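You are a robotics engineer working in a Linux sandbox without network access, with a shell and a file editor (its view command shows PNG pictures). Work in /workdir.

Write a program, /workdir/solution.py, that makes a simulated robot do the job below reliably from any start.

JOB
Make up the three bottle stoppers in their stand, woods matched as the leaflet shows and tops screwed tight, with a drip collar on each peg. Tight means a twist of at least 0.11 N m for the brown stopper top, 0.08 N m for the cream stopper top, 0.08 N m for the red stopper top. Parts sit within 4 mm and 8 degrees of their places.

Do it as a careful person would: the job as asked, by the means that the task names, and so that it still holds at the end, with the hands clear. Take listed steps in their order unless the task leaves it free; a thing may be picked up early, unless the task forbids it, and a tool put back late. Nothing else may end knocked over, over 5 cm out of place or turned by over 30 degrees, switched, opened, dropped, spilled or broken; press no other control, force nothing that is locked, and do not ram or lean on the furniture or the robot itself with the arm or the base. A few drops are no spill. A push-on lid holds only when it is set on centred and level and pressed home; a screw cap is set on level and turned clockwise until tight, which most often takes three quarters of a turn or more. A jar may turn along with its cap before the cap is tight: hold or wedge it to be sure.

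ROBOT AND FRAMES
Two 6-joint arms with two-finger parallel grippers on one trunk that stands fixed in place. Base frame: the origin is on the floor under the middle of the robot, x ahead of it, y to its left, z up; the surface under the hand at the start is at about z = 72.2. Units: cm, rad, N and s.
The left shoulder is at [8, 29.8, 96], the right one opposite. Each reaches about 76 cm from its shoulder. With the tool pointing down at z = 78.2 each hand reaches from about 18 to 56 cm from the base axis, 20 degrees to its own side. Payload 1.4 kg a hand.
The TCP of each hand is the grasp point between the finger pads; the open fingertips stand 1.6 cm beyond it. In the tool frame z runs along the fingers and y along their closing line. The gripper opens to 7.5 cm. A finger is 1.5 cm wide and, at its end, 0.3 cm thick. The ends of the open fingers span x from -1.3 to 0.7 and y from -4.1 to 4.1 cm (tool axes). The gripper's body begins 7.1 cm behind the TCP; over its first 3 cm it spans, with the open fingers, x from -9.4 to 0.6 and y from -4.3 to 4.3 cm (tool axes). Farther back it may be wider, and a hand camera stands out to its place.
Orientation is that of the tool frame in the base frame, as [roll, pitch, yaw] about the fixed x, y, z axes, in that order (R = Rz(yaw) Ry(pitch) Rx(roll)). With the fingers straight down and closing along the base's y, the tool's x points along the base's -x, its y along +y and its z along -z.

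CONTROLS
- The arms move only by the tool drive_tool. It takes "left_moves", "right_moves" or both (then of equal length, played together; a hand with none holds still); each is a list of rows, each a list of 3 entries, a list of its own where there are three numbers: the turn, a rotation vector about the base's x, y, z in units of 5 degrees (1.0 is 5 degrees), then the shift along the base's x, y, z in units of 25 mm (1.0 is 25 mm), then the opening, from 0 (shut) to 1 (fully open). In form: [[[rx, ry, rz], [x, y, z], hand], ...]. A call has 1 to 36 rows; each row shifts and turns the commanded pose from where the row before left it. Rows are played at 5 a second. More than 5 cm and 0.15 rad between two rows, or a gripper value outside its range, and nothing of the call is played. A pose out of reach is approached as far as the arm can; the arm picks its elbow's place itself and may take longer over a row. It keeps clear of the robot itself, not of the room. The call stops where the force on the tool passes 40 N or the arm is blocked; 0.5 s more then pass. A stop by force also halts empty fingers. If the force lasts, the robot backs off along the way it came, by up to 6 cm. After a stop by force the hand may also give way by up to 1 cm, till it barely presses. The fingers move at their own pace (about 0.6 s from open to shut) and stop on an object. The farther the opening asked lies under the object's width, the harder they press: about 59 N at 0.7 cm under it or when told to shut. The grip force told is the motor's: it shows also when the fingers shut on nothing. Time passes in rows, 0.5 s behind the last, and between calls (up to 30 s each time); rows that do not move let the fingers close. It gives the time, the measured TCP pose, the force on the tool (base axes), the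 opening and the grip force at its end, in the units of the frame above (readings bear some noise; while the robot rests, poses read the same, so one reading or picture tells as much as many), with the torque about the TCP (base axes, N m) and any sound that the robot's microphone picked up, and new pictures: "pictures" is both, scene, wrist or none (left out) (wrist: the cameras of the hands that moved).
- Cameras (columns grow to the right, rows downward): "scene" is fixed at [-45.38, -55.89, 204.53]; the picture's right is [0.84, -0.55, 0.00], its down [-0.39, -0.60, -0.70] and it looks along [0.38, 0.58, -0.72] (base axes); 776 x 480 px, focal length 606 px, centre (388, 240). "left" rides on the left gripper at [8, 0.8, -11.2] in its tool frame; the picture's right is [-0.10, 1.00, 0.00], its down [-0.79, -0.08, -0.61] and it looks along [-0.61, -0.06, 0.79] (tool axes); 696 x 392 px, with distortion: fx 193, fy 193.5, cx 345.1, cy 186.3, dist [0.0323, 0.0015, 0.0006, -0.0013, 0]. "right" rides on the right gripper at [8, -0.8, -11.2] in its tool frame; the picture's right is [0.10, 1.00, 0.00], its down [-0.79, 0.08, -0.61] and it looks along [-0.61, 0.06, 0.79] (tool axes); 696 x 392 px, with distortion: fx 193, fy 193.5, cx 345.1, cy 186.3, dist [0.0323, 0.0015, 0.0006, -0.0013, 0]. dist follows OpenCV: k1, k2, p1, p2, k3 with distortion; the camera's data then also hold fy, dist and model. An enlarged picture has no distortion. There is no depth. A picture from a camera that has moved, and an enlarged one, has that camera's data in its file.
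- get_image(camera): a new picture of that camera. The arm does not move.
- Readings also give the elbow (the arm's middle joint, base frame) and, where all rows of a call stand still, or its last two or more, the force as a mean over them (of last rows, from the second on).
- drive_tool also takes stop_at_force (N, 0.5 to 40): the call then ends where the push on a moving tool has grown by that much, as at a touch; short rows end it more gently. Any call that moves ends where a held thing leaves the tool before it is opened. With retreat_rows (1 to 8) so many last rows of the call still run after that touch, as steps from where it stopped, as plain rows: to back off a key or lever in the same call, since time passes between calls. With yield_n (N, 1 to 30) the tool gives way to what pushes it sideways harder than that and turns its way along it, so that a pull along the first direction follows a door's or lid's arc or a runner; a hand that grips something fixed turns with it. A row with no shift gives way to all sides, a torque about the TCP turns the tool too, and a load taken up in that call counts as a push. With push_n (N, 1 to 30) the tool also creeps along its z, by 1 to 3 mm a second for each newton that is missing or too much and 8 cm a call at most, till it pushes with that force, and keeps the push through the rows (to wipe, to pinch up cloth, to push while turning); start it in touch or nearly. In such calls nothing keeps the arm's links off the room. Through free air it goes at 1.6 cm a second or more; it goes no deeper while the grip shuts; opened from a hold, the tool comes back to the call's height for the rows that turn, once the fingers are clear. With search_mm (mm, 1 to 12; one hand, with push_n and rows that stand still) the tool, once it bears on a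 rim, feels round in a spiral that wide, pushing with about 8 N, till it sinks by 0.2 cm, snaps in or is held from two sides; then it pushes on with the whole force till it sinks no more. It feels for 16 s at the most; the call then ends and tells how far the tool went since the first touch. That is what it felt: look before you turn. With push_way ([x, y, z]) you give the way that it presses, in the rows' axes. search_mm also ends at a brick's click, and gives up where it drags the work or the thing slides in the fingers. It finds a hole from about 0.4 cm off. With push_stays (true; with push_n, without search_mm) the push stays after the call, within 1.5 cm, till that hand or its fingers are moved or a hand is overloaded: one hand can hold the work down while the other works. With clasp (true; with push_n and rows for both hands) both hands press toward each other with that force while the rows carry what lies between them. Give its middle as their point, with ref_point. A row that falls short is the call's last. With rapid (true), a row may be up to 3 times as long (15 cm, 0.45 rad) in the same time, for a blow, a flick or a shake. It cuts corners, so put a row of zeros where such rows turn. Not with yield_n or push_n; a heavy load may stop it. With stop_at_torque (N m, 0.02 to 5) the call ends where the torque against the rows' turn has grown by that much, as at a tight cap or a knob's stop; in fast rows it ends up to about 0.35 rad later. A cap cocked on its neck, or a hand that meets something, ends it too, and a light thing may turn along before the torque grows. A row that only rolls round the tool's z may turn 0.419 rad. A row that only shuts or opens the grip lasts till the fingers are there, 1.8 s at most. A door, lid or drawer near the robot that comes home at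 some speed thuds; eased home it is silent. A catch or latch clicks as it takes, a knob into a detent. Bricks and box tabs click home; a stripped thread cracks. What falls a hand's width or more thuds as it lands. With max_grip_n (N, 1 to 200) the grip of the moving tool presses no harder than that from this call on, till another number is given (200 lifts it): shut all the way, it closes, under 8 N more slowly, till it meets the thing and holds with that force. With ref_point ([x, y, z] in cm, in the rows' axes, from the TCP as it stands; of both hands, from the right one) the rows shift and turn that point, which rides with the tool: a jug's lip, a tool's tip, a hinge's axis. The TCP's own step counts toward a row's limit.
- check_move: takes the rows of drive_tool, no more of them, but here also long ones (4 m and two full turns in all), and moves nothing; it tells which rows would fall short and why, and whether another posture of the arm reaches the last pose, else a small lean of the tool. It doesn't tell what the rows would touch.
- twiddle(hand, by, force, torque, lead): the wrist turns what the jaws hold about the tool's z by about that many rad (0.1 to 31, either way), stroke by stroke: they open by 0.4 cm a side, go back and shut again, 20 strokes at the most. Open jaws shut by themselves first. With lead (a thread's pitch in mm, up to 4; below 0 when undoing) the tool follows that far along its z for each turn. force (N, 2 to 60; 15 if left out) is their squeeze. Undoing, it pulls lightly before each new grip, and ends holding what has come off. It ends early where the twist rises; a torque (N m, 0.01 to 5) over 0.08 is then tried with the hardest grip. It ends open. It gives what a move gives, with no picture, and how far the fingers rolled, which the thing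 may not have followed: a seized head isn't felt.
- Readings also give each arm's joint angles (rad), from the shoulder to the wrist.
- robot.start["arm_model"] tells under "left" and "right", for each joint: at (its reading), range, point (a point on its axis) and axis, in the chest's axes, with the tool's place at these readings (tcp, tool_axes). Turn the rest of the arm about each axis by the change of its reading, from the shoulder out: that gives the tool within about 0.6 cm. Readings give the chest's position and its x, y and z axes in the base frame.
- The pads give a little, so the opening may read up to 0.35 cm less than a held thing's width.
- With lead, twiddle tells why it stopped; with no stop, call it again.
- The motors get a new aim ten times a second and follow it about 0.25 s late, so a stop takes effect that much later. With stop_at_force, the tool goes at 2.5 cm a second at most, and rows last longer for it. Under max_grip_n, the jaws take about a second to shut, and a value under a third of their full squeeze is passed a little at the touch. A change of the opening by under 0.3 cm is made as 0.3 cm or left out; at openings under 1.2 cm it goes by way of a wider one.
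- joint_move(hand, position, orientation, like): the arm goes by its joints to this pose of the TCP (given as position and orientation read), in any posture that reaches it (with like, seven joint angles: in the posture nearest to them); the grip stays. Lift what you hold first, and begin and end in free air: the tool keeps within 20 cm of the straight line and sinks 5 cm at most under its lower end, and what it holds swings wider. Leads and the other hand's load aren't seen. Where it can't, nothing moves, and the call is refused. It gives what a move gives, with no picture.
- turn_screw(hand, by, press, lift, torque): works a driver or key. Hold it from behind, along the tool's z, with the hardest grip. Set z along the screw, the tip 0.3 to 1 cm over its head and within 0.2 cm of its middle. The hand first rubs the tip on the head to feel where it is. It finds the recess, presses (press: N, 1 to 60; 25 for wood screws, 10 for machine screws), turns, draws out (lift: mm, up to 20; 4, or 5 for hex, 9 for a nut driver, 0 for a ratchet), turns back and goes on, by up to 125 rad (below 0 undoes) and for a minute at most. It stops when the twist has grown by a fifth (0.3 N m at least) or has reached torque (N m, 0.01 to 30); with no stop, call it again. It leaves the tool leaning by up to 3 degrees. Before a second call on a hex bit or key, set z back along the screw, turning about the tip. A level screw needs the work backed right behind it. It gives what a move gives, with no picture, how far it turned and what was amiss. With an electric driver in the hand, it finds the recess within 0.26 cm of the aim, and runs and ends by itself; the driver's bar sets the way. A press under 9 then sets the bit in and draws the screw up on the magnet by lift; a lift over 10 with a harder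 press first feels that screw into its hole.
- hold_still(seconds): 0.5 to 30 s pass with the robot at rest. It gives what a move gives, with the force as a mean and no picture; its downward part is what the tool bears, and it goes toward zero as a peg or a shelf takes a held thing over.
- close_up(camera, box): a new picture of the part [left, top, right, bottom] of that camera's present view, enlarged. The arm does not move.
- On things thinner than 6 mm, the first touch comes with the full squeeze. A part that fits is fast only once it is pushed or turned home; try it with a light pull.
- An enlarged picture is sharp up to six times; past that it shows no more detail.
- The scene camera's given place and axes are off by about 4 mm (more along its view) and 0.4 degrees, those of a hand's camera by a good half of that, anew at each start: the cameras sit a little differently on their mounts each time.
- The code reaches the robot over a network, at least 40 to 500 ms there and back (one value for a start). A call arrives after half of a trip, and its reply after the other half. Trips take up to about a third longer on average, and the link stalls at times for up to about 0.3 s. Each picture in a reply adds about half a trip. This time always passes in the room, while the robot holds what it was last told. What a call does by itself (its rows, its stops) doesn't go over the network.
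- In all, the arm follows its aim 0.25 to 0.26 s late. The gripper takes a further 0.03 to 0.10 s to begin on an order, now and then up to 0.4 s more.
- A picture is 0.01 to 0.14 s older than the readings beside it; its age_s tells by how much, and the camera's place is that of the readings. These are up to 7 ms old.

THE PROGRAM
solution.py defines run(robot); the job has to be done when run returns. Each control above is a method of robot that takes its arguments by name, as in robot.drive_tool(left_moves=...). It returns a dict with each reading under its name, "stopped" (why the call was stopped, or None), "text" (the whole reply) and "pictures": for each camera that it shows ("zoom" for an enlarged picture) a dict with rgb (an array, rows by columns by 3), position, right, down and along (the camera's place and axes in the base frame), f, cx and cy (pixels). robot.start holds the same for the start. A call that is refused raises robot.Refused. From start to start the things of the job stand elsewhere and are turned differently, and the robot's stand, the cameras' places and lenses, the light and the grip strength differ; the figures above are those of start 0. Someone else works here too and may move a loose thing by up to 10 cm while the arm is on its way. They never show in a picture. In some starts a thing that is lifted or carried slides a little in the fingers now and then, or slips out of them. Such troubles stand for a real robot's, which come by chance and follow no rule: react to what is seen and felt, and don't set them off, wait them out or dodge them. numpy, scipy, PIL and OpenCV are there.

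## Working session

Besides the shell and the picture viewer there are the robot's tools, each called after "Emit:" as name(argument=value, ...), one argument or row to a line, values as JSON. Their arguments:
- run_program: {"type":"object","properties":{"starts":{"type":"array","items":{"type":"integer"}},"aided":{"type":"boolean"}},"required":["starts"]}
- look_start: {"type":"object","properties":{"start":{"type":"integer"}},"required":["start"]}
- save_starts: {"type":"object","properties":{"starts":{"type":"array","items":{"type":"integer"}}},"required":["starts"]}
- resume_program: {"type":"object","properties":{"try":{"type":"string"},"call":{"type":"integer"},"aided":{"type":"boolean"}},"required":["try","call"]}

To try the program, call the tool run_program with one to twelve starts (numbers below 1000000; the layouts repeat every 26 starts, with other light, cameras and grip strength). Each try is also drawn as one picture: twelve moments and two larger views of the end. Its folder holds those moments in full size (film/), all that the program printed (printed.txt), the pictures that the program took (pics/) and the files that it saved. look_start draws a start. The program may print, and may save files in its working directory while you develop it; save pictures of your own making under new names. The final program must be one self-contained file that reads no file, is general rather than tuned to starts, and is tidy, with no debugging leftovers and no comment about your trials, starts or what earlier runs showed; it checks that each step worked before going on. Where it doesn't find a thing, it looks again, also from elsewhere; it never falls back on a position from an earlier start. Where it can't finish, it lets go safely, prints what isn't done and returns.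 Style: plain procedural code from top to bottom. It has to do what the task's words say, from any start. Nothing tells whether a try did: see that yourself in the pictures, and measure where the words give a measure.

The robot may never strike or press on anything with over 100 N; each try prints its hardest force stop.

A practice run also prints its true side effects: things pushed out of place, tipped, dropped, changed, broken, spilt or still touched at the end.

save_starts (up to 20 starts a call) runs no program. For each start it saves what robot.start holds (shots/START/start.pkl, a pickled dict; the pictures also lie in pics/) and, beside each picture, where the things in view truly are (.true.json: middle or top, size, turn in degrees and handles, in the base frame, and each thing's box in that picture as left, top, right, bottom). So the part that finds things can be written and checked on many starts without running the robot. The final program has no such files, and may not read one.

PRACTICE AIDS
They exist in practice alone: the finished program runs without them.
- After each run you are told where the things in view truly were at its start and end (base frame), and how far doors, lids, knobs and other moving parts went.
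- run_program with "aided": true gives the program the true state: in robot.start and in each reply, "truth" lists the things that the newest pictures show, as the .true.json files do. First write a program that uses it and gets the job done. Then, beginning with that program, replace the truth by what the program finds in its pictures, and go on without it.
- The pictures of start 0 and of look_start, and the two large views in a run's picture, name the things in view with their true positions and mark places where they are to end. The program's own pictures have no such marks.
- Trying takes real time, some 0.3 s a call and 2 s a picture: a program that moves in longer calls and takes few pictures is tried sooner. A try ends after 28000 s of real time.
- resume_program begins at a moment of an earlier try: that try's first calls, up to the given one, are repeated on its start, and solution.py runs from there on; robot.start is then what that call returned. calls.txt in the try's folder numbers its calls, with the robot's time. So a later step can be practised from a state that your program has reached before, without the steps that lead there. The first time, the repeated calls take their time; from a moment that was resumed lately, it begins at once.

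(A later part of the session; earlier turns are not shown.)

Emit:
run_program(
  starts=[142,143,144,145,146,147,148,149,150,151,152,153],
  aided=false,
)

```text
start 142: the program ran to its end; ended at 1110 s after 852 calls; force stops 0; side effects: none; picture: runs/050_start142/film.png
truly, at the start (base frame, cm): steel stopper cone middle [46.6, 44.8, 77.3], turned -10.0 degrees; cream spacer ring middle [44.9, 35.0, 74.2], turned 80.0 degrees; steel stopper cone middle [56.4, 40.3, 77.3], turned 30.0 degrees; red spacer ring middle [54.3, 45.5, 74.2], turned -132.0 degrees; steel stopper cone middle [59.0, 34.8, 77.3], turned -18.0 degrees; brown spacer ring middle [50.0, 38.5, 74.2], turned 159.0 degrees; wide drip collar middle [49.6, -31.8, 74.1], turned -100.0 degrees; wide drip collar middle [64.3, -4.6, 74.1], turned -40.0 degrees; brown stopper top middle [49.7, -19.9, 75.1], turned 136.0 degrees; cream stopper top middle [38.3, 9.2, 75.1], turned 71.0 degrees; red stopper top middle [58.4, -28.9, 75.2], turned 104.0 degrees
truly, at the end (base frame, cm): steel stopper cone middle [53.5, 9.0, 77.7], turned -169.0 degrees; cream spacer ring middle [53.6, 14.8, 79.8], turned 27.0 degrees; steel stopper cone middle [53.5, 3.2, 77.7], turned 57.0 degrees; red spacer ring middle [53.5, 9.0, 79.8], turned -30.0 degrees; brown spacer ring middle [53.6, 3.2, 79.8], turned -85.0 degrees; wide drip collar middle [53.5, 19.8, 78.6], turned -109.0 degrees; wide drip collar middle [53.5, -1.9, 78.6], turned -33.0 degrees; brown stopper top middle [53.5, 14.8, 82.8], turned -25.0 degrees; cream stopper top middle [53.5, 9.0, 83.0], turned -163.0 degrees; red stopper top middle [53.5, 3.2, 82.4], turned 110.0 degrees
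All three stoppers are made up and tight, and both collars are on their pegs.

start 143: the program ran to its end; ended at 1074 s after 846 calls; force stops 0; side effects: none; picture: runs/050_start143/film.png
truly, at the start (base frame, cm): steel stopper cone middle [41.6, 23.4, 77.3], turned -37.0 degrees; cream spacer ring middle [46.5, 39.2, 74.2], turned -34.0 degrees; steel stopper cone middle [63.3, 39.4, 77.3], turned 112.0 degrees; red spacer ring middle [45.3, 31.9, 74.2], turned -161.0 degrees; steel stopper cone middle [62.4, 30.9, 77.3], turned 127.0 degrees; brown spacer ring middle [36.3, 28.6, 74.2], turned 106.0 degrees; wide drip collar middle [41.9, -1.7, 74.4], turned -120.0 degrees; wide drip collar middle [57.0, -30.9, 74.4], turned -156.0 degrees; brown stopper top middle [37.5, -31.9, 75.1], turned -164.0 degrees; cream stopper top middle [37.8, -23.3, 75.1], turned 76.0 degrees; red stopper top middle [42.0, -15.1, 75.2], turned -74.0 degrees; stopper parts board middle [47.5, 4.0, 74.8], turned -90.0 degrees; walnut stopper stand middle [53.5, 4.0, 76.7], turned -90.0 degrees
truly, at the end (base frame, cm): steel stopper cone middle [53.5, 9.8, 77.7], turned -1.0 degrees; cream spacer ring middle [53.5, 9.8, 79.8], turned -105.0 degrees; steel stopper cone middle [53.6, 4.0, 77.7], turned -169.0 degrees; red spacer ring middle [53.5, 4.1, 79.8], turned 128.0 degrees; steel stopper cone middle [53.5, -1.8, 77.7], turned -169.0 degrees; brown spacer ring middle [53.5, -1.7, 79.8], turned -30.0 degrees; wide drip collar middle [53.5, -6.9, 78.6], turned -92.0 degrees; wide drip collar middle [53.5, 14.9, 78.6], turned 114.0 degrees; brown stopper top middle [53.5, 9.8, 82.8], turned 173.0 degrees; cream stopper top middle [53.6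, 4.0, 83.0], turned 47.0 degrees; red stopper top middle [53.5, -1.8, 82.4], turned -78.0 degrees
All three stoppers are made up and tight, and both collars are on their pegs.

start 144: the program ran to its end; ended at 1185 s after 812 calls; force stops 0; side effects: none; picture: runs/050_start144/film.png
truly, at the start (base frame, cm): steel stopper cone middle [49.0, 28.0, 77.3], turned 70.0 degrees; cream spacer ring middle [49.1, 22.6, 74.2], turned -108.0 degrees; steel stopper cone middle [36.6, 30.8, 77.3], turned -114.0 degrees; red spacer ring middle [58.1, 23.5, 74.2], turned -80.0 degrees; steel stopper cone middle [40.8, 20.5, 77.3], turned 32.0 degrees; brown spacer ring middle [34.8, 18.8, 74.2], turned 121.0 degrees; wide drip collar middle [36.1, -28.9, 74.4], turned 27.0 degrees; wide drip collar middle [32.0, -18.0, 74.4], turned -91.0 degrees; brown stopper top middle [66.5, -1.5, 73.9], turned -8.0 degrees; cream stopper top middle [51.0, -31.0, 75.1], turned -132.0 degrees; red stopper top middle [52.6, -39.0, 75.2], turned 66.0 degrees; stopper parts board middle [47.5, -6.0, 74.8], turned -90.0 degrees; walnut stopper stand middle [53.5, -6.0, 76.7], turned -90.0 degrees
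truly, at the end (base frame, cm): steel stopper cone middle [53.4, -5.9, 77.7], turned 56.0 degrees; cream spacer ring middle [53.4, 0.0, 79.8], turned 0.0 degrees; steel stopper cone middle [53.4, -11.8, 77.7], turned -150.0 degrees; red spacer ring middle [53.4, -6.0, 79.8], turned -32.0 degrees; steel stopper cone middle [53.4, -0.1, 77.7], turned 124.0 degrees; brown spacer ring middle [53.5, -11.8, 79.8], turned 24.0 degrees; wide drip collar middle [53.4, -16.8, 78.6], turned -3.0 degrees; wide drip collar middle [53.4, 4.9, 78.6], turned -112.0 degrees; brown stopper top middle [53.4, -0.1, 82.8], turned -23.0 degrees; cream stopper top middle [53.4, -5.9, 83.0], turned 133.0 degrees; red stopper top middle [53.4, -11.8, 82.4], turned -174.0 degrees; plywood offcut middle [-14.8, 60.0, 74.9], turned 3.0 degrees
All three stoppers are made up and tight, and both collars are on their pegs.

start 145: the program ran to its end; ended at 1201 s after 943 calls; force stops 0; side effects: none; picture: runs/050_start145/film.png
truly, at the start (base frame, cm): steel stopper cone middle [34.0, 34.5, 77.3], turned 107.0 degrees; cream spacer ring middle [42.5, 32.9, 74.2], turned -116.0 degrees; steel stopper cone middle [64.1, 33.7, 76.1], turned 15.0 degrees; red spacer ring middle [35.7, 29.6, 74.2], turned -2.0 degrees; steel stopper cone middle [60.8, 24.0, 77.3], turned 34.0 degrees; brown spacer ring middle [38.8, 42.2, 74.2], turned -170.0 degrees; wide drip collar middle [31.6, -19.3, 74.4], turned -70.0 degrees; wide drip collar middle [60.9, -28.3, 74.4], turned -173.0 degrees; brown stopper top middle [37.6, -7.9, 75.1], turned 173.0 degrees; cream stopper top middle [55.3, -21.9, 75.1], turned 173.0 degrees; red stopper top middle [44.7, 10.8, 75.2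], turned -109.0 degrees; stopper parts board middle [47.5, 4.0, 74.8], turned -90.0 degrees; walnut stopper stand middle [53.5, 4.0, 76.7], turned -90.0 degrees
truly, at the end (base frame, cm): steel stopper cone middle [53.5, 4.0, 77.7], turned 99.0 degrees; cream spacer ring middle [53.6, 9.7, 79.8], turned -115.0 degrees; steel stopper cone middle [53.5, 9.8, 77.7], turned 59.0 degrees; red spacer ring middle [53.5, 4.0, 79.8], turned 179.0 degrees; steel stopper cone middle [53.5, -1.8, 77.7], turned 95.0 degrees; brown spacer ring middle [53.6, -1.8, 79.8], turned 90.0 degrees; wide drip collar middle [53.5, -6.9, 78.6], turned -99.0 degrees; wide drip collar middle [53.5, 14.9, 78.6], turned 60.0 degrees; brown stopper top middle [53.5, 9.8, 82.8], turned 162.0 degrees; cream stopper top middle [53.5, 4.0, 83.0], turned -12.0 degrees; red stopper top middle [53.5, -1.8, 82.4], turned -85.0 degrees
Trying again: the cream top is not where it was.
Taking hold of the cone again: the right arm was stopped: stopped in row 7 (right hand): the held thing left the tool; the commanded pose is now the measured one.
All three stoppers are made up and tight, and both collars are on their pegs.

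start 146: the program ran to its end; ended at 1310 s after 861 calls; force stops 0; side effects: none; picture: runs/050_start146/film.png
truly, at the start (base frame, cm): steel stopper cone middle [46.9, 33.3, 77.3], turned 75.0 degrees; cream spacer ring middle [29.9, 30.8, 74.2], turned -173.0 degrees; steel stopper cone middle [52.5, 30.5, 77.3], turned -154.0 degrees; red spacer ring middle [52.2, 39.4, 74.2], turned 95.0 degrees; steel stopper cone middle [28.9, 42.9, 77.3], turned -56.0 degrees; brown spacer ring middle [31.7, 37.7, 74.2], turned -176.0 degrees; wide drip collar middle [32.5, -16.0, 74.4], turned -170.0 degrees; wide drip collar middle [56.1, -19.5, 74.4], turned -139.0 degrees; brown stopper top middle [30.8, -33.0, 75.1], turned 85.0 degrees; cream stopper top middle [29.7, -3.3, 75.1], turned 83.0 degrees; red stopper top middle [30.7, 8.9, 75.2], turned -32.0 degrees; stopper parts board middle [42.5, 4.0, 74.8], turned -90.0 degrees; walnut stopper stand middle [48.5, 4.0, 76.7], turned -90.0 degrees
truly, at the end (base frame, cm): steel stopper cone middle [48.5, -1.8, 77.7], turned 43.0 degrees; cream spacer ring middle [48.6, 9.8, 79.8], turned 131.0 degrees; steel stopper cone middle [48.5, 9.8, 77.7], turned -119.0 degrees; red spacer ring middle [48.6, 3.9, 79.8], turned -175.0 degrees; steel stopper cone middle [48.5, 3.9, 77.7], turned 169.0 degrees; brown spacer ring middle [48.6, -1.8, 79.8], turned -164.0 degrees; wide drip collar middle [48.5, -7.0, 78.6], turned 80.0 degrees; wide drip collar middle [48.5, 14.8, 78.6], turned -67.0 degrees; brown stopper top middle [48.5, 9.8, 82.8], turned -152.0 degrees; cream stopper top middle [48.5, 3.9, 83.0], turned -47.0 degrees; red stopper top middle [48.5, -1.8, 82.4], turned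 -135.0 degrees
Trying again: the brown ring is not where it was.
All three stoppers are made up and tight, and both collars are on their pegs.

start 147: the program ran to its end; ended at 3925 s after 2498 calls; force stops 0; side effects: none; picture: runs/050_start147/film.png
truly, at the start (base frame, cm): steel stopper cone middle [55.1, 31.3, 77.3], turned -92.0 degrees; cream spacer ring middle [64.3, 23.0, 73.8], turned -60.0 degrees; steel stopper cone middle [35.6, 42.7, 77.3], turned -170.0 degrees; red spacer ring middle [42.8, 30.0, 74.2], turned 81.0 degrees; steel stopper cone middle [67.5, 32.2, 73.4], turned -86.0 degrees; brown spacer ring middle [54.5, 40.8, 74.2], turned -49.0 degrees; wide drip collar middle [30.6, -15.2, 74.1], turned 18.0 degrees; wide drip collar middle [55.1, -33.6, 74.4], turned 70.0 degrees; brown stopper top middle [33.8, -4.1, 75.1], turned -89.0 degrees; cream stopper top middle [54.3, -19.7, 75.1], turned -145.0 degrees; red stopper top middle [39.9, -35.7, 75.2], turned 41.0 degrees
truly, at the end (base frame, cm): steel stopper cone middle [47.0, 3.9, 77.7], turned -99.0 degrees; cream spacer ring middle [52.6, 10.5, 79.4], turned -81.0 degrees; red spacer ring middle [47.1, 3.9, 79.8], turned -20.0 degrees; steel stopper cone middle [52.5, 10.5, 77.3], turned -20.0 degrees; brown spacer ring middle [49.3, -1.3, 79.8], turned 160.0 degrees; wide drip collar middle [51.4, -5.9, 78.6], turned -23.0 degrees; wide drip collar middle [42.3, 13.8, 78.6], turned 174.0 degrees; brown stopper top middle [52.5, 10.5, 82.4], turned -151.0 degrees; cream stopper top middle [47.0, 3.9, 83.0], turned 163.0 degrees; red stopper top middle [49.3, -1.3, 82.4], turned 141.0 degrees
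Trying again: the fingers did not get down to the brown top.
Trying again: the tight brown stopper has not been found.
Trying again: the tight brown stopper has not been found.
Trying again: the tight brown stopper has not been found.
Trying again: the tight brown stopper has not been found.
Trying again: the tight brown stopper has not been found.
Not done: the left top.

start 148: the program ran to its end; ended at 1574 s after 941 calls; force stops 0; side effects: none; picture: runs/050_start148/film.png
truly, at the start (base frame, cm): steel stopper cone middle [58.0, 30.3, 77.3], turned 140.0 degrees; cream spacer ring middle [29.6, 38.7, 74.2], turned 16.0 degrees; steel stopper cone middle [49.7, 21.0, 75.5], turned -129.0 degrees; red spacer ring middle [47.2, 38.1, 74.2], turned -166.0 degrees; steel stopper cone middle [57.6, 38.7, 74.6], turned 27.0 degrees; brown spacer ring middle [49.4, 32.6, 74.2], turned -9.0 degrees; wide drip collar middle [56.8, -4.5, 74.4], turned -5.0 degrees; wide drip collar middle [37.5, -32.8, 74.4], turned 21.0 degrees; brown stopper top middle [53.1, -16.6, 75.1], turned -117.0 degrees; cream stopper top middle [30.0, 4.1, 75.1], turned -119.0 degrees; red stopper top middle [36.3, -0.5, 75.2], turned -30.0 degrees
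truly, at the end (base frame, cm): steel stopper cone middle [48.5, -1.8, 77.7], turned 42.0 degrees; cream spacer ring middle [48.6, 9.7, 79.8], turned -50.0 degrees; steel stopper cone middle [48.5, 4.0, 77.7], turned -38.0 degrees; red spacer ring middle [48.5, 4.0, 79.8], turned 125.0 degrees; steel stopper cone middle [48.6, 9.7, 77.7], turned -124.0 degrees; brown spacer ring middle [48.5, -1.8, 79.8], turned -168.0 degrees; wide drip collar middle [48.5, -7.0, 78.6], turned 66.0 degrees; wide drip collar middle [48.5, 14.8, 78.6], turned 101.0 degrees; brown stopper top middle [48.6, 9.7, 82.8], turned -117.0 degrees; cream stopper top middle [48.5, 4.0, 83.0], turned -121.0 degrees; red stopper top middle [48.5, -1.8, 82.4], turned -25.0 degrees
All three stoppers are made up and tight, and both collars are on their pegs.

start 149: the program ran to its end; ended at 1390 s after 897 calls; force stops 0; side effects: none; picture: runs/050_start149/film.png
truly, at the start (base frame, cm): steel stopper cone middle [34.0, 37.0, 77.3], turned 159.0 degrees; cream spacer ring middle [47.4, 35.8, 74.2], turned 1.0 degrees; steel stopper cone middle [35.9, 21.6, 77.3], turned 59.0 degrees; red spacer ring middle [54.7, 36.2, 74.2], turned 89.0 degrees; steel stopper cone middle [56.7, 25.6, 77.3], turned -59.0 degrees; brown spacer ring middle [65.3, 22.9, 73.7], turned -81.0 degrees; wide drip collar middle [40.3, -40.2, 74.4], turned -46.0 degrees; wide drip collar middle [64.4, -23.2, 74.1], turned 155.0 degrees; brown stopper top middle [53.2, -26.5, 75.1], turned 99.0 degrees; cream stopper top middle [60.9, -16.4, 75.1], turned 100.0 degrees; red stopper top middle [44.2, -29.3, 75.2], turned -57.0 degrees
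truly, at the end (base frame, cm): steel stopper cone middle [53.5, -6.8, 77.7], turned 11.0 degrees; cream spacer ring middle [53.5, 4.9, 79.8], turned 68.0 degrees; steel stopper cone middle [53.5, -0.9, 77.7], turned 34.0 degrees; red spacer ring middle [53.5, -1.0, 79.8], turned 69.0 degrees; steel stopper cone middle [53.5, 4.8, 77.7], turned -80.0 degrees; brown spacer ring middle [53.5, -6.8, 79.8], turned 57.0 degrees; wide drip collar middle [53.5, 9.9, 78.6], turned -56.0 degrees; wide drip collar middle [53.5, -11.9, 78.6], turned -163.0 degrees; brown stopper top middle [53.5, 4.8, 82.8], turned -178.0 degrees; cream stopper top middle [53.5, -0.9, 83.0], turned -161.0 degrees; red stopper top middle [53.5, -6.8, 82.4], turned 23.0 degrees
Trying again: the brown ring could not be taken the right way round.
Trying again: the brown ring is not where it was.
Trying again: the brown ring is not where it was.
All three stoppers are made up and tight, and both collars are on their pegs.

start 150: the program ran to its end; ended at 1266 s after 839 calls; force stops 0; side effects: none; picture: runs/050_start150/film.png
truly, at the start (base frame, cm): steel stopper cone middle [32.7, 46.1, 77.3], turned 58.0 degrees; cream spacer ring middle [43.1, 37.3, 74.2], turned -35.0 degrees; steel stopper cone middle [28.0, 38.8, 77.3], turned -166.0 degrees; red spacer ring middle [49.3, 36.6, 74.2], turned 146.0 degrees; steel stopper cone middle [43.5, 47.9, 77.3], turned -147.0 degrees; brown spacer ring middle [57.8, 35.5, 74.2], turned -111.0 degrees; wide drip collar middle [49.3, -21.0, 74.4], turned -97.0 degrees; wide drip collar middle [37.3, -14.5, 74.4], turned 28.0 degrees; brown stopper top middle [53.3, -11.9, 75.1], turned 25.0 degrees; cream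 stopper top middle [63.6, 2.3, 73.8], turned 157.0 degrees; red stopper top middle [57.8, -4.6, 75.2], turned 16.0 degrees
truly, at the end (base frame, cm): steel stopper cone middle [48.3, 3.3, 77.7], turned 34.0 degrees; cream spacer ring middle [48.4, 14.9, 79.8], turned -128.0 degrees; steel stopper cone middle [48.4, 9.0, 77.7], turned -12.0 degrees; red spacer ring middle [48.3, 9.0, 79.8], turned -161.0 degrees; steel stopper cone middle [48.3, 14.8, 77.7], turned -101.0 degrees; brown spacer ring middle [48.4, 3.3, 79.8], turned -34.0 degrees; wide drip collar middle [48.4, -1.9, 78.6], turned -18.0 degrees; wide drip collar middle [48.3, 19.9, 78.6], turned -31.0 degrees; brown stopper top middle [48.3, 14.8, 82.8], turned -33.0 degrees; cream stopper top middle [48.4, 9.0, 83.0], turned 72.0 degrees; red stopper top middle [48.3, 3.3, 82.4], turned 29.0 degrees
All three stoppers are made up and tight, and both collars are on their pegs.

start 151: the program ran to its end; ended at 1226 s after 829 calls; force stops 0; side effects: none; picture: runs/050_start151/film.png
truly, at the start (base frame, cm): steel stopper cone middle [36.2, 21.6, 77.3], turned -142.0 degrees; cream spacer ring middle [29.4, 8.8, 74.2], turned 53.0 degrees; steel stopper cone middle [30.2, 18.8, 77.3], turned -169.0 degrees; red spacer ring middle [57.7, 19.2, 74.2], turned -107.0 degrees; steel stopper cone middle [49.0, 15.0, 77.3], turned 57.0 degrees; brown spacer ring middle [45.9, 22.7, 74.2], turned -102.0 degrees; wide drip collar middle [32.5, -50.5, 74.4], turned -145.0 degrees; wide drip collar middle [27.1, -34.5, 74.4], turned -86.0 degrees; brown stopper top middle [32.1, -19.5, 75.1], turned -11.0 degrees; cream stopper top middle [33.8, -37.7, 75.1], turned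 -151.0 degrees; red stopper top middle [55.9, -37.3, 75.2], turned 43.0 degrees; stopper parts board middle [42.5, -11.0, 74.8], turned -90.0 degrees; walnut stopper stand middle [48.5, -11.0, 76.7], turned -90.0 degrees
truly, at the end (base frame, cm): steel stopper cone middle [48.5, -11.1, 77.7], turned 64.0 degrees; cream spacer ring middle [48.5, -5.2, 79.8], turned -61.0 degrees; steel stopper cone middle [48.5, -5.2, 77.7], turned -101.0 degrees; red spacer ring middle [48.5, -11.1, 79.8], turned 108.0 degrees; steel stopper cone middle [48.4, -16.8, 77.7], turned 128.0 degrees; brown spacer ring middle [48.5, -16.8, 79.8], turned 147.0 degrees; wide drip collar middle [48.5, -0.3, 78.6], turned 157.0 degrees; wide drip collar middle [48.4, -21.9, 78.6], turned -86.0 degrees; brown stopper top middle [48.5, -5.2, 82.8], turned -173.0 degrees; cream stopper top middle [48.5, -11.1, 83.0], turned 134.0 degrees; red stopper top middle [48.4, -16.8, 82.4], turned 79.0 degrees
Trying again: the cream ring is not where it was.
All three stoppers are made up and tight, and both collars are on their pegs.

start 152: the program ran to its end; ended at 1183 s after 903 calls; force stops 0; side effects: none; picture: runs/050_start152/film.png
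truly, at the start (base frame, cm): steel stopper cone middle [32.3, 28.9, 77.3], turned 25.0 degrees; cream spacer ring middle [47.3, 39.0, 74.2], turned 23.0 degrees; steel stopper cone middle [48.1, 29.9, 77.3], turned -177.0 degrees; red spacer ring middle [36.2, 38.3, 74.2], turned -90.0 degrees; steel stopper cone middle [48.1, 23.1, 77.3], turned -95.0 degrees; brown spacer ring middle [39.5, 31.8, 74.2], turned -123.0 degrees; wide drip collar middle [38.7, -32.9, 74.4], turned -148.0 degrees; wide drip collar middle [41.9, 3.3, 74.4], turned -125.0 degrees; brown stopper top middle [45.6, -19.2, 75.1], turned 54.0 degrees; cream stopper top middle [34.1, -2.8, 75.1], turned -38.0 degrees; red stopper top middle [72.3, -20.8, 73.9], turned -96.0 degrees; stopper parts board middle [47.5, 4.0, 74.8], turned -90.0 degrees; walnut stopper stand middle [53.5, 4.0, 76.7], turned -90.0 degrees
truly, at the end (base frame, cm): steel stopper cone middle [53.4, -1.8, 77.7], turned -34.0 degrees; cream spacer ring middle [53.4, 9.9, 79.8], turned 33.0 degrees; steel stopper cone middle [53.4, 9.8, 77.7], turned -48.0 degrees; red spacer ring middle [53.4, 4.1, 79.8], turned 10.0 degrees; steel stopper cone middle [53.4, 4.0, 77.7], turned 34.0 degrees; brown spacer ring middle [53.4, -1.8, 79.8], turned 73.0 degrees; wide drip collar middle [53.4, 14.9, 78.6], turned 131.0 degrees; wide drip collar middle [53.3, -6.9, 78.6], turned -86.0 degrees; brown stopper top middle [53.4, 9.8, 82.8], turned -166.0 degrees; cream stopper top middle [53.4, 4.0, 83.0], turned -144.0 degrees; red stopper top middle [53.4, -1.8, 82.4], turned 135.0 degrees
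Trying again: the brown top is not where it was.
Trying again: the right arm was stopped: stopped in row 6 (right hand): the held thing left the tool; the commanded pose is now the measured one.
The red top slipped out of the fingers.
All three stoppers are made up and tight, and both collars are on their pegs.

start 153: the program ran to its end; ended at 1214 s after 879 calls; force stops 0; side effects: none; picture: runs/050_start153/film.png
truly, at the start (base frame, cm): steel stopper cone middle [62.6, 27.8, 77.3], turned 176.0 degrees; cream spacer ring middle [42.7, 42.6, 74.2], turned -67.0 degrees; steel stopper cone middle [32.7, 31.6, 77.3], turned 102.0 degrees; red spacer ring middle [47.6, 32.5, 74.2], turned 75.0 degrees; steel stopper cone middle [55.1, 32.0, 77.3], turned 26.0 degrees; brown spacer ring middle [39.2, 31.7, 74.2], turned -45.0 degrees; wide drip collar middle [32.0, 5.3, 74.4], turned 90.0 degrees; wide drip collar middle [63.2, -25.2, 74.4], turned -160.0 degrees; brown stopper top middle [41.6, 4.8, 75.1], turned 118.0 degrees; cream stopper top middle [51.6, -35.0, 75.1], turned -133.0 degrees; red stopper top middle [43.1, -37.9, 74.2], turned -178.0 degrees; stopper parts board middle [47.5, 4.0, 74.8], turned -90.0 degrees; walnut stopper stand middle [53.5, 4.0, 76.7], turned -90.0 degrees
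truly, at the end (base frame, cm): steel stopper cone middle [53.6, 9.8, 77.7], turned -176.0 degrees; cream spacer ring middle [53.6, 9.8, 79.8], turned 17.0 degrees; steel stopper cone middle [53.6, -1.8, 77.7], turned 100.0 degrees; red spacer ring middle [53.7, 4.0, 79.8], turned -175.0 degrees; steel stopper cone middle [53.6, 4.0, 77.7], turned 74.0 degrees; brown spacer ring middle [53.6, -1.8, 79.8], turned -153.0 degrees; wide drip collar middle [53.6, -6.9, 78.6], turned 49.0 degrees; wide drip collar middle [53.5, 14.9, 78.6], turned 100.0 degrees; brown stopper top middle [53.6, 9.8, 82.8], turned -167.0 degrees; cream stopper top middle [53.6, 4.0, 83.0], turned -104.0 degrees; red stopper top middle [53.6, -1.8, 82.4], turned -104.0 degrees
Trying again: the left arm was stopped: stopped in row 4 (left hand): the held thing left the tool; the commanded pose is now the measured one.
The steel cone slipped out of the fingers.
All three stoppers are made up and tight, and both collars are on their pegs.
```

View /workdir/runs/050_start147/film.png

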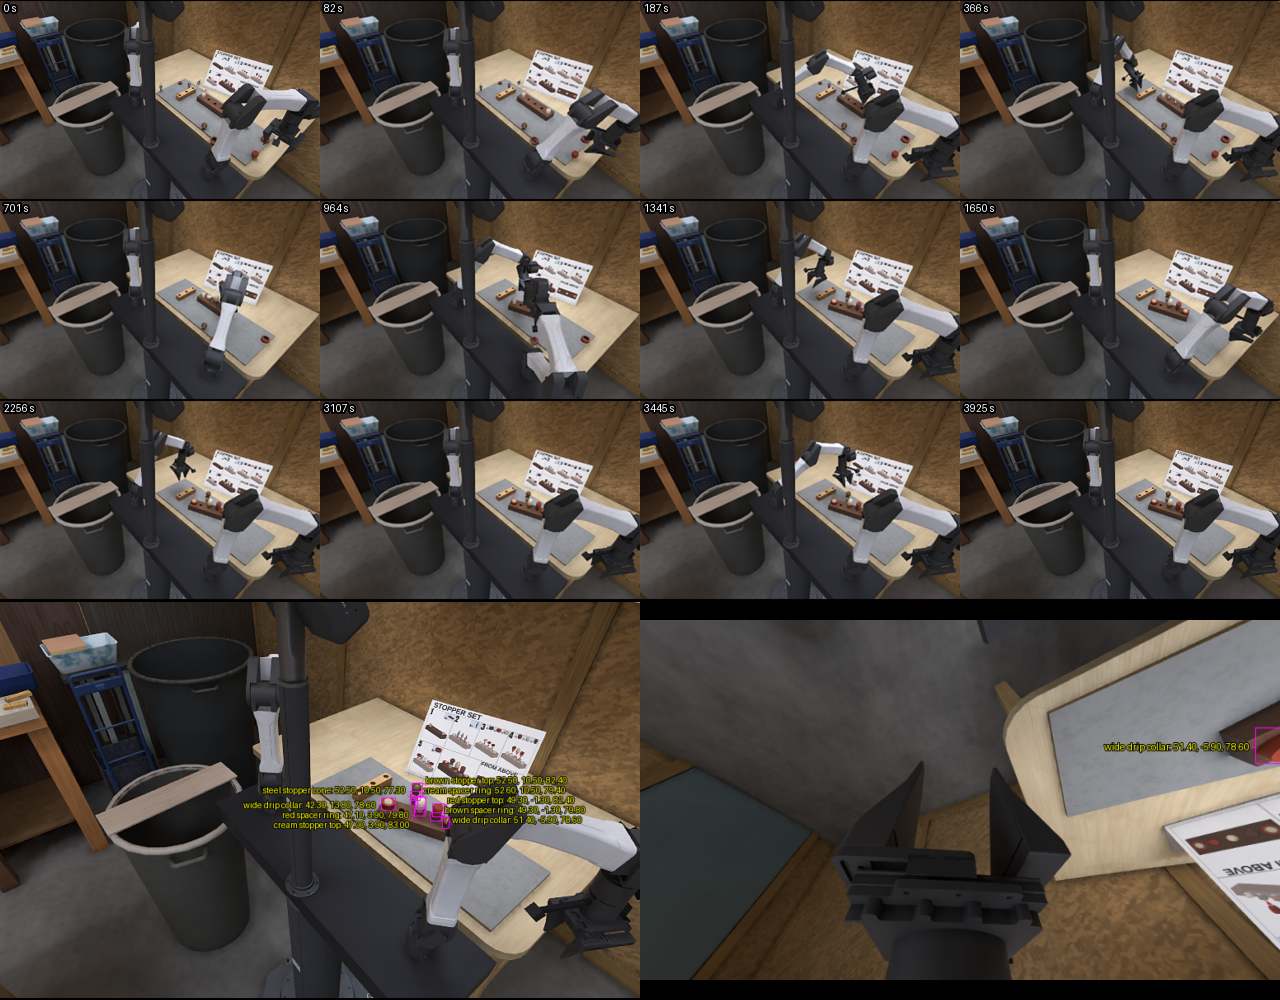

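```bash
cd /workdir
ls runs/050_start147/film; ls runs/050_start147/pics | wc -l; ls runs/050_start147/pics | head -30; cat src/e_looking.py | grep -v '#dev$'
```

```text
00_0s.png
01_82s.png
02_187s.png
03_366s.png
04_701s.png
05_964s.png
06_1341s.png
07_1650s.png
08_2256s.png
09_3107s.png
10_3445s.png
11_3925s.png
2200
000_left.json
000_left.png
000_right.json
000_right.png
000_scene.json
000_scene.png
005_left.json
005_left.png
008_left.json
008_left.png
012_left.json
012_left.png
015_left.json
015_left.png
019_left.json
019_left.png
023_left.json
023_left.png
026_left.json
026_left.png
030_left.json
030_left.png
035_right.json
035_right.png
038_right.json
038_right.png
042_right.json
042_right.png
045_right.json
045_right.png
# ---------------------------------------------------------------- looking round

# Poses for the left arm, mirrored for the right: x, y, z, heading and lean; all but ROUND in the base frame.
PARKED = (22, 48, 97, 35, 0)
FIRST_LOOKS = [(33, 17, 97, -15, 8), (30, 8, 97, -30, 5), (36, 26, 97, -25, 15), (28, 22, 101, 10, 10),
               (36, 6, 99, -50, 15)]
ROUND = [(-12, 28, 19, -5, -8), (-3, 35, 18, -35, 0), (4, 27, 18, -10, 5), (3, 16, 18, 35, 10), (4, 5, 19, -25, 10),
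         (-7, 6, 20, -70, 0), (-9, 18, 20, 55, 0)]


def mirrored(hand, x, y, z, heading, lean):
    return np.array([x, y * SIDE[hand], z], float), tool_axes(heading * SIDE[hand], lean)


def swing_to(hand, q):
    """Goes straight by the joints, high above everything."""
    drive(hand, list(zip(*link_frames(hand, joint_path(arms[hand]['q'], q)[1:])[-1])))


def park(hand):
    q = solve_joints(hand, mirrored(hand, *PARKED))
    if np.abs(q - arms[hand]['q']).max() > 0.1:
        (travel_to_joints if arms[hand]['sightings'] else swing_to)(hand, q)


def things_in_view():
    return known_things() + [(arm['held']['shape'], compose(tool_pose(hand), arm['hold']))
                             for hand, arm in arms.items() if arm['held'] is not None]


def carried(place, stand):
    """Where a thing at this pose gets to when the stand is moved."""
    on_it = (np.abs(in_stand_axes(place[0])) < (1, 12, 9)).all()
    return compose(stand, compose(inverse(world['stand']), place)) if on_it else place


def stand_outline(pose, view):
    """The points and tangents of the edges that the stand and its pegs would show at a pose."""
    origin = view['eye'][0]
    things = [(shape, carried(place, pose)) for shape, place in things_in_view()]
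    edges = visible_edges(view, placed_edges(STAND_EDGES, pose))[:, :6]
    edges = edges[~hidden_by(things, edges[:, :3], origin)]
    for peg in things[:len(PEGS)]:
        points, tangents, shown = outline(*peg, origin)
        shown &= in_sight(view, points) & ~hidden_by(things[len(PEGS):], points, origin)
        edges = np.vstack([edges, np.c_[points, tangents][shown][::2]])
    return edges[:, :3], edges[:, 3:]


def search_stand(view, spread):
    """The pose within a spread of x, y and turn in which the stand lays its edges on the strongest gradients."""
    points, tangents = stand_outline(world['stand'], view)
    ends = in_stand_axes(np.array([points, points + 0.02 * tangents]))[:, None]
    tensors = gradients(view, 1.5)

    def poses(trials):
        return compose(world['stand'], (trials * (1, 1, 0), about_z(trials[..., 2])))

    def score(trials):
        places, axes = poses(trials)
        pixels, ahead = project(view, places[:, None] + ends @ np.swapaxes(axes, 1, 2))
        normals = unit(ahead - pixels)[..., ::-1] * (1, -1)
        across = np.sqrt(np.abs(gradient_across(sample(tensors, pixels), normals)))
        met = across / (across + 7) * in_frame(view, pixels)
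        return met.mean(1) - 0.01 * np.linalg.norm(trials * (1, 1, 10), axis=1)

    return poses(search_on_table(score, np.zeros(3), np.array(spread))[0])


def stand_shift(view, pose):
    """How far the stand's edges in the picture are from their old places, on average, if it stands at a pose."""
    shown = stand_outline(pose, view)[0]
    return np.linalg.norm(in_stand_axes(shown) - (shown - pose[0]) @ pose[1], axis=1).mean()


def follow_stand(view):
    """The stand is loose: where the picture shows it off its place on the board, it is found anew, with all in it."""
    old = world['stand']
    if len(stand_outline(old, view)[0]) < 45 or np.linalg.norm(view['eye'][0] - old[0]) > 32:
        return
    doubt = pose_doubt((0.2, 0.2, 0.08), (0.003, 0.003, 0.02))
    for spread in (None, (2, 2, 0.15), (11, 11, 0.4)):
        start = search_stand(view, spread) if spread else old
        pose, share, count = fit_edges(stand_outline, start, [view], doubt, (0.4, 0.3, 0.2, 0.15, 0.15))
        if share > 0.55 and count >= 40:
            break
    else:
        return
    if stand_shift(view, pose) < 0.45:
        return
    by_board = dict(view)
    track(by_board, BOARD_EDGES, (8, 5, 3, 2), view['eye'], pose_doubt(0.3, 0.012))
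    if stand_shift(by_board, compose(by_board['eye'], compose(inverse(view['eye']), pose))) < 0.45:
        return
    new = pose[0] * (1, 1, 0), about_z(math.atan2(pose[1][1, 0], pose[1][0, 0]))
    for part in world['parts']:
        if part['pose'] is not None:
            part['pose'] = carried(part['pose'], new)
    world['stand'] = new


def look(hand):
    view = photograph(hand)
    if len(arms[hand]['sightings']) > len(ROUND):
        follow_stand(view)
    view['sighted'] = sight(view)
    return view


def find_board(hand):
    for place in FIRST_LOOKS:
        swing_to(hand, solve_joints(hand, mirrored(hand, *place)))
        view = look(hand)
        if view['sighted']:
            return view
    raise Trouble('the parts board was not found')


def look_round(hand):
    """Wide pictures of the hand's half of the board, from other places in each survey."""
    park(OTHER[hand])
    views = [] if arms[hand]['sightings'] else [find_board(hand)]
    for x, y, z, heading, lean in ROUND + math.sin(2 * world['surveys']) * np.array([2, 4, 0, 25, 0]):
        poses = [mirrored(hand, x, y, z, heading, lean + more) for more in range(0, 50, 5)]
        for pose in [pose for pose in poses if joint_room(reach(hand, pose)[0]) > 0.09
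                     and gaps(pose, hand_balls(hand, FULL_OPENING))[1] > 0.5][:1]:
            travel(hand, pose)
            views.append(look(hand))
    arms[hand]['sample view'] = views[-1]
    return views


def viewpoints(hand):
    """Reachable poses clear of everything, each with the view that the camera would have."""
    x, y, heading, lean = np.array(list(itertools.product(range(-18, 15, 8), range(-6, 45, 8), range(-90, 91, 30),
                                                          (-12, 8, 28)))).T
    poses = np.c_[x, y * SIDE[hand], np.full(len(x), 16.0)], tool_axes(heading, lean)
    q = rough_joints(hand, poses)
    usable = (joint_room(q) > 0.13) & (np.minimum(*gaps(poses, hand_balls(hand, FULL_OPENING))) > 4)
    model = arms[hand]['sample view']
    mount = compose(inverse(model['tool']), model['eye'])
    return [(pose, angles, dict(model, eye=compose(pose, mount)))
            for pose, angles in zip(zip(poses[0][usable], poses[1][usable]), q[usable])]


def inspect(hand, spots, times=3, closely=True):
    """Pictures of each spot from several sides."""
    if not spots:
        return []
    park(OTHER[hand])
    spots = np.array(spots)
    corners = spots[:, None] + np.array([[2.5, 0, 0], [-2.5, 0, 0], [0, 2.5, 0], [0, -2.5, 0], [0, 0, 4]])
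    choices = viewpoints(hand)
    backs = np.array([view['eye'][0] for _, _, view in choices])[:, None] - spots
    far, backs = np.linalg.norm(backs, axis=2), unit(backs)
    worth = np.array([(in_picture(view, corners).all(1) & in_sight(view, spots + 0.5 * UP)) for _, _, view in choices])
    worth = worth * np.minimum(1, 28 / far) * (0.4 + 0.6 * backs[..., 2]) * (far < 45)
    seen, views = np.zeros(len(spots)), []
    for _ in range(3 * times):
        gains = worth * (seen < times)
        ways = np.array([np.abs(q - arms[hand]['q']).max() for _, q, _ in choices])
        best = (gains.sum(1) / (1 + 0.15 * ways)).argmax()
        if gains[best].max() < 0.15:
            break
        travel(hand, choices[best][0])
        views.append(look(hand))
        wide, zooms = views[-1], []
        for i in np.nonzero(gains[best] > 0.15)[0]:
            if closely and not any(in_picture(zoom, corners[i]).all() for zoom in zooms):
                zooms.append(close_up(wide, spots[i] + UP, 5.0))
            seen[i] += 1
            worth[:, i] *= np.minimum(1, np.linalg.norm(backs[:, i] - backs[best, i], axis=1) / 0.55)
        views += zooms
    return views


def nearer_hand(point):
    return min(SIDE, key=lambda hand: np.linalg.norm((shoulder(hand) - point)[:2]))


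def take_stock(hand, views):
    """Looks closer at what the wide pictures show, beginning with this hand, till the lost parts are found."""
    visited = []
    for _ in range(5):
        if not lost_parts():
            break
        spots = busy_spots([view for view in views if not view['enlarged']], known_things())
        fresh = [all(np.linalg.norm(spot - other) > 1.5 for other in visited) for spot in spots]
        recognise(views, [spot for spot, new in zip(spots[:len(lost_parts()) + 1], fresh) if not new])
        spots = list(itertools.compress(spots, fresh))[:len(lost_parts()) + 2]
        visited += spots
        for looker in (hand, OTHER[hand]):
            mine = [spot for spot in spots if nearer_hand(spot) == looker]
            if mine and lost_parts():
                views = views + inspect(looker, mine)
                recognise(views, mine)
                hand = looker


def survey():
    """Ties both arms to the board and finds the leaflet and the parts."""
    views = []
    for hand in SIDE:
        first = not arms[hand]['sightings']
        if first and arms[OTHER[hand]]['sightings']:
            arms[hand].update(foot=arms[OTHER[hand]]['errors'][0],
                              foot_spread=np.array([1.5, 1.5, 0.7, 0.008, 0.008, 0.02]))
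            calibrate(hand)
        own = look_round(hand)
        if first:
            measure_mount(hand, own)
        views += own
    world['surveys'] += 1
    find_leaflet(views)
    take_stock('right', views)
```

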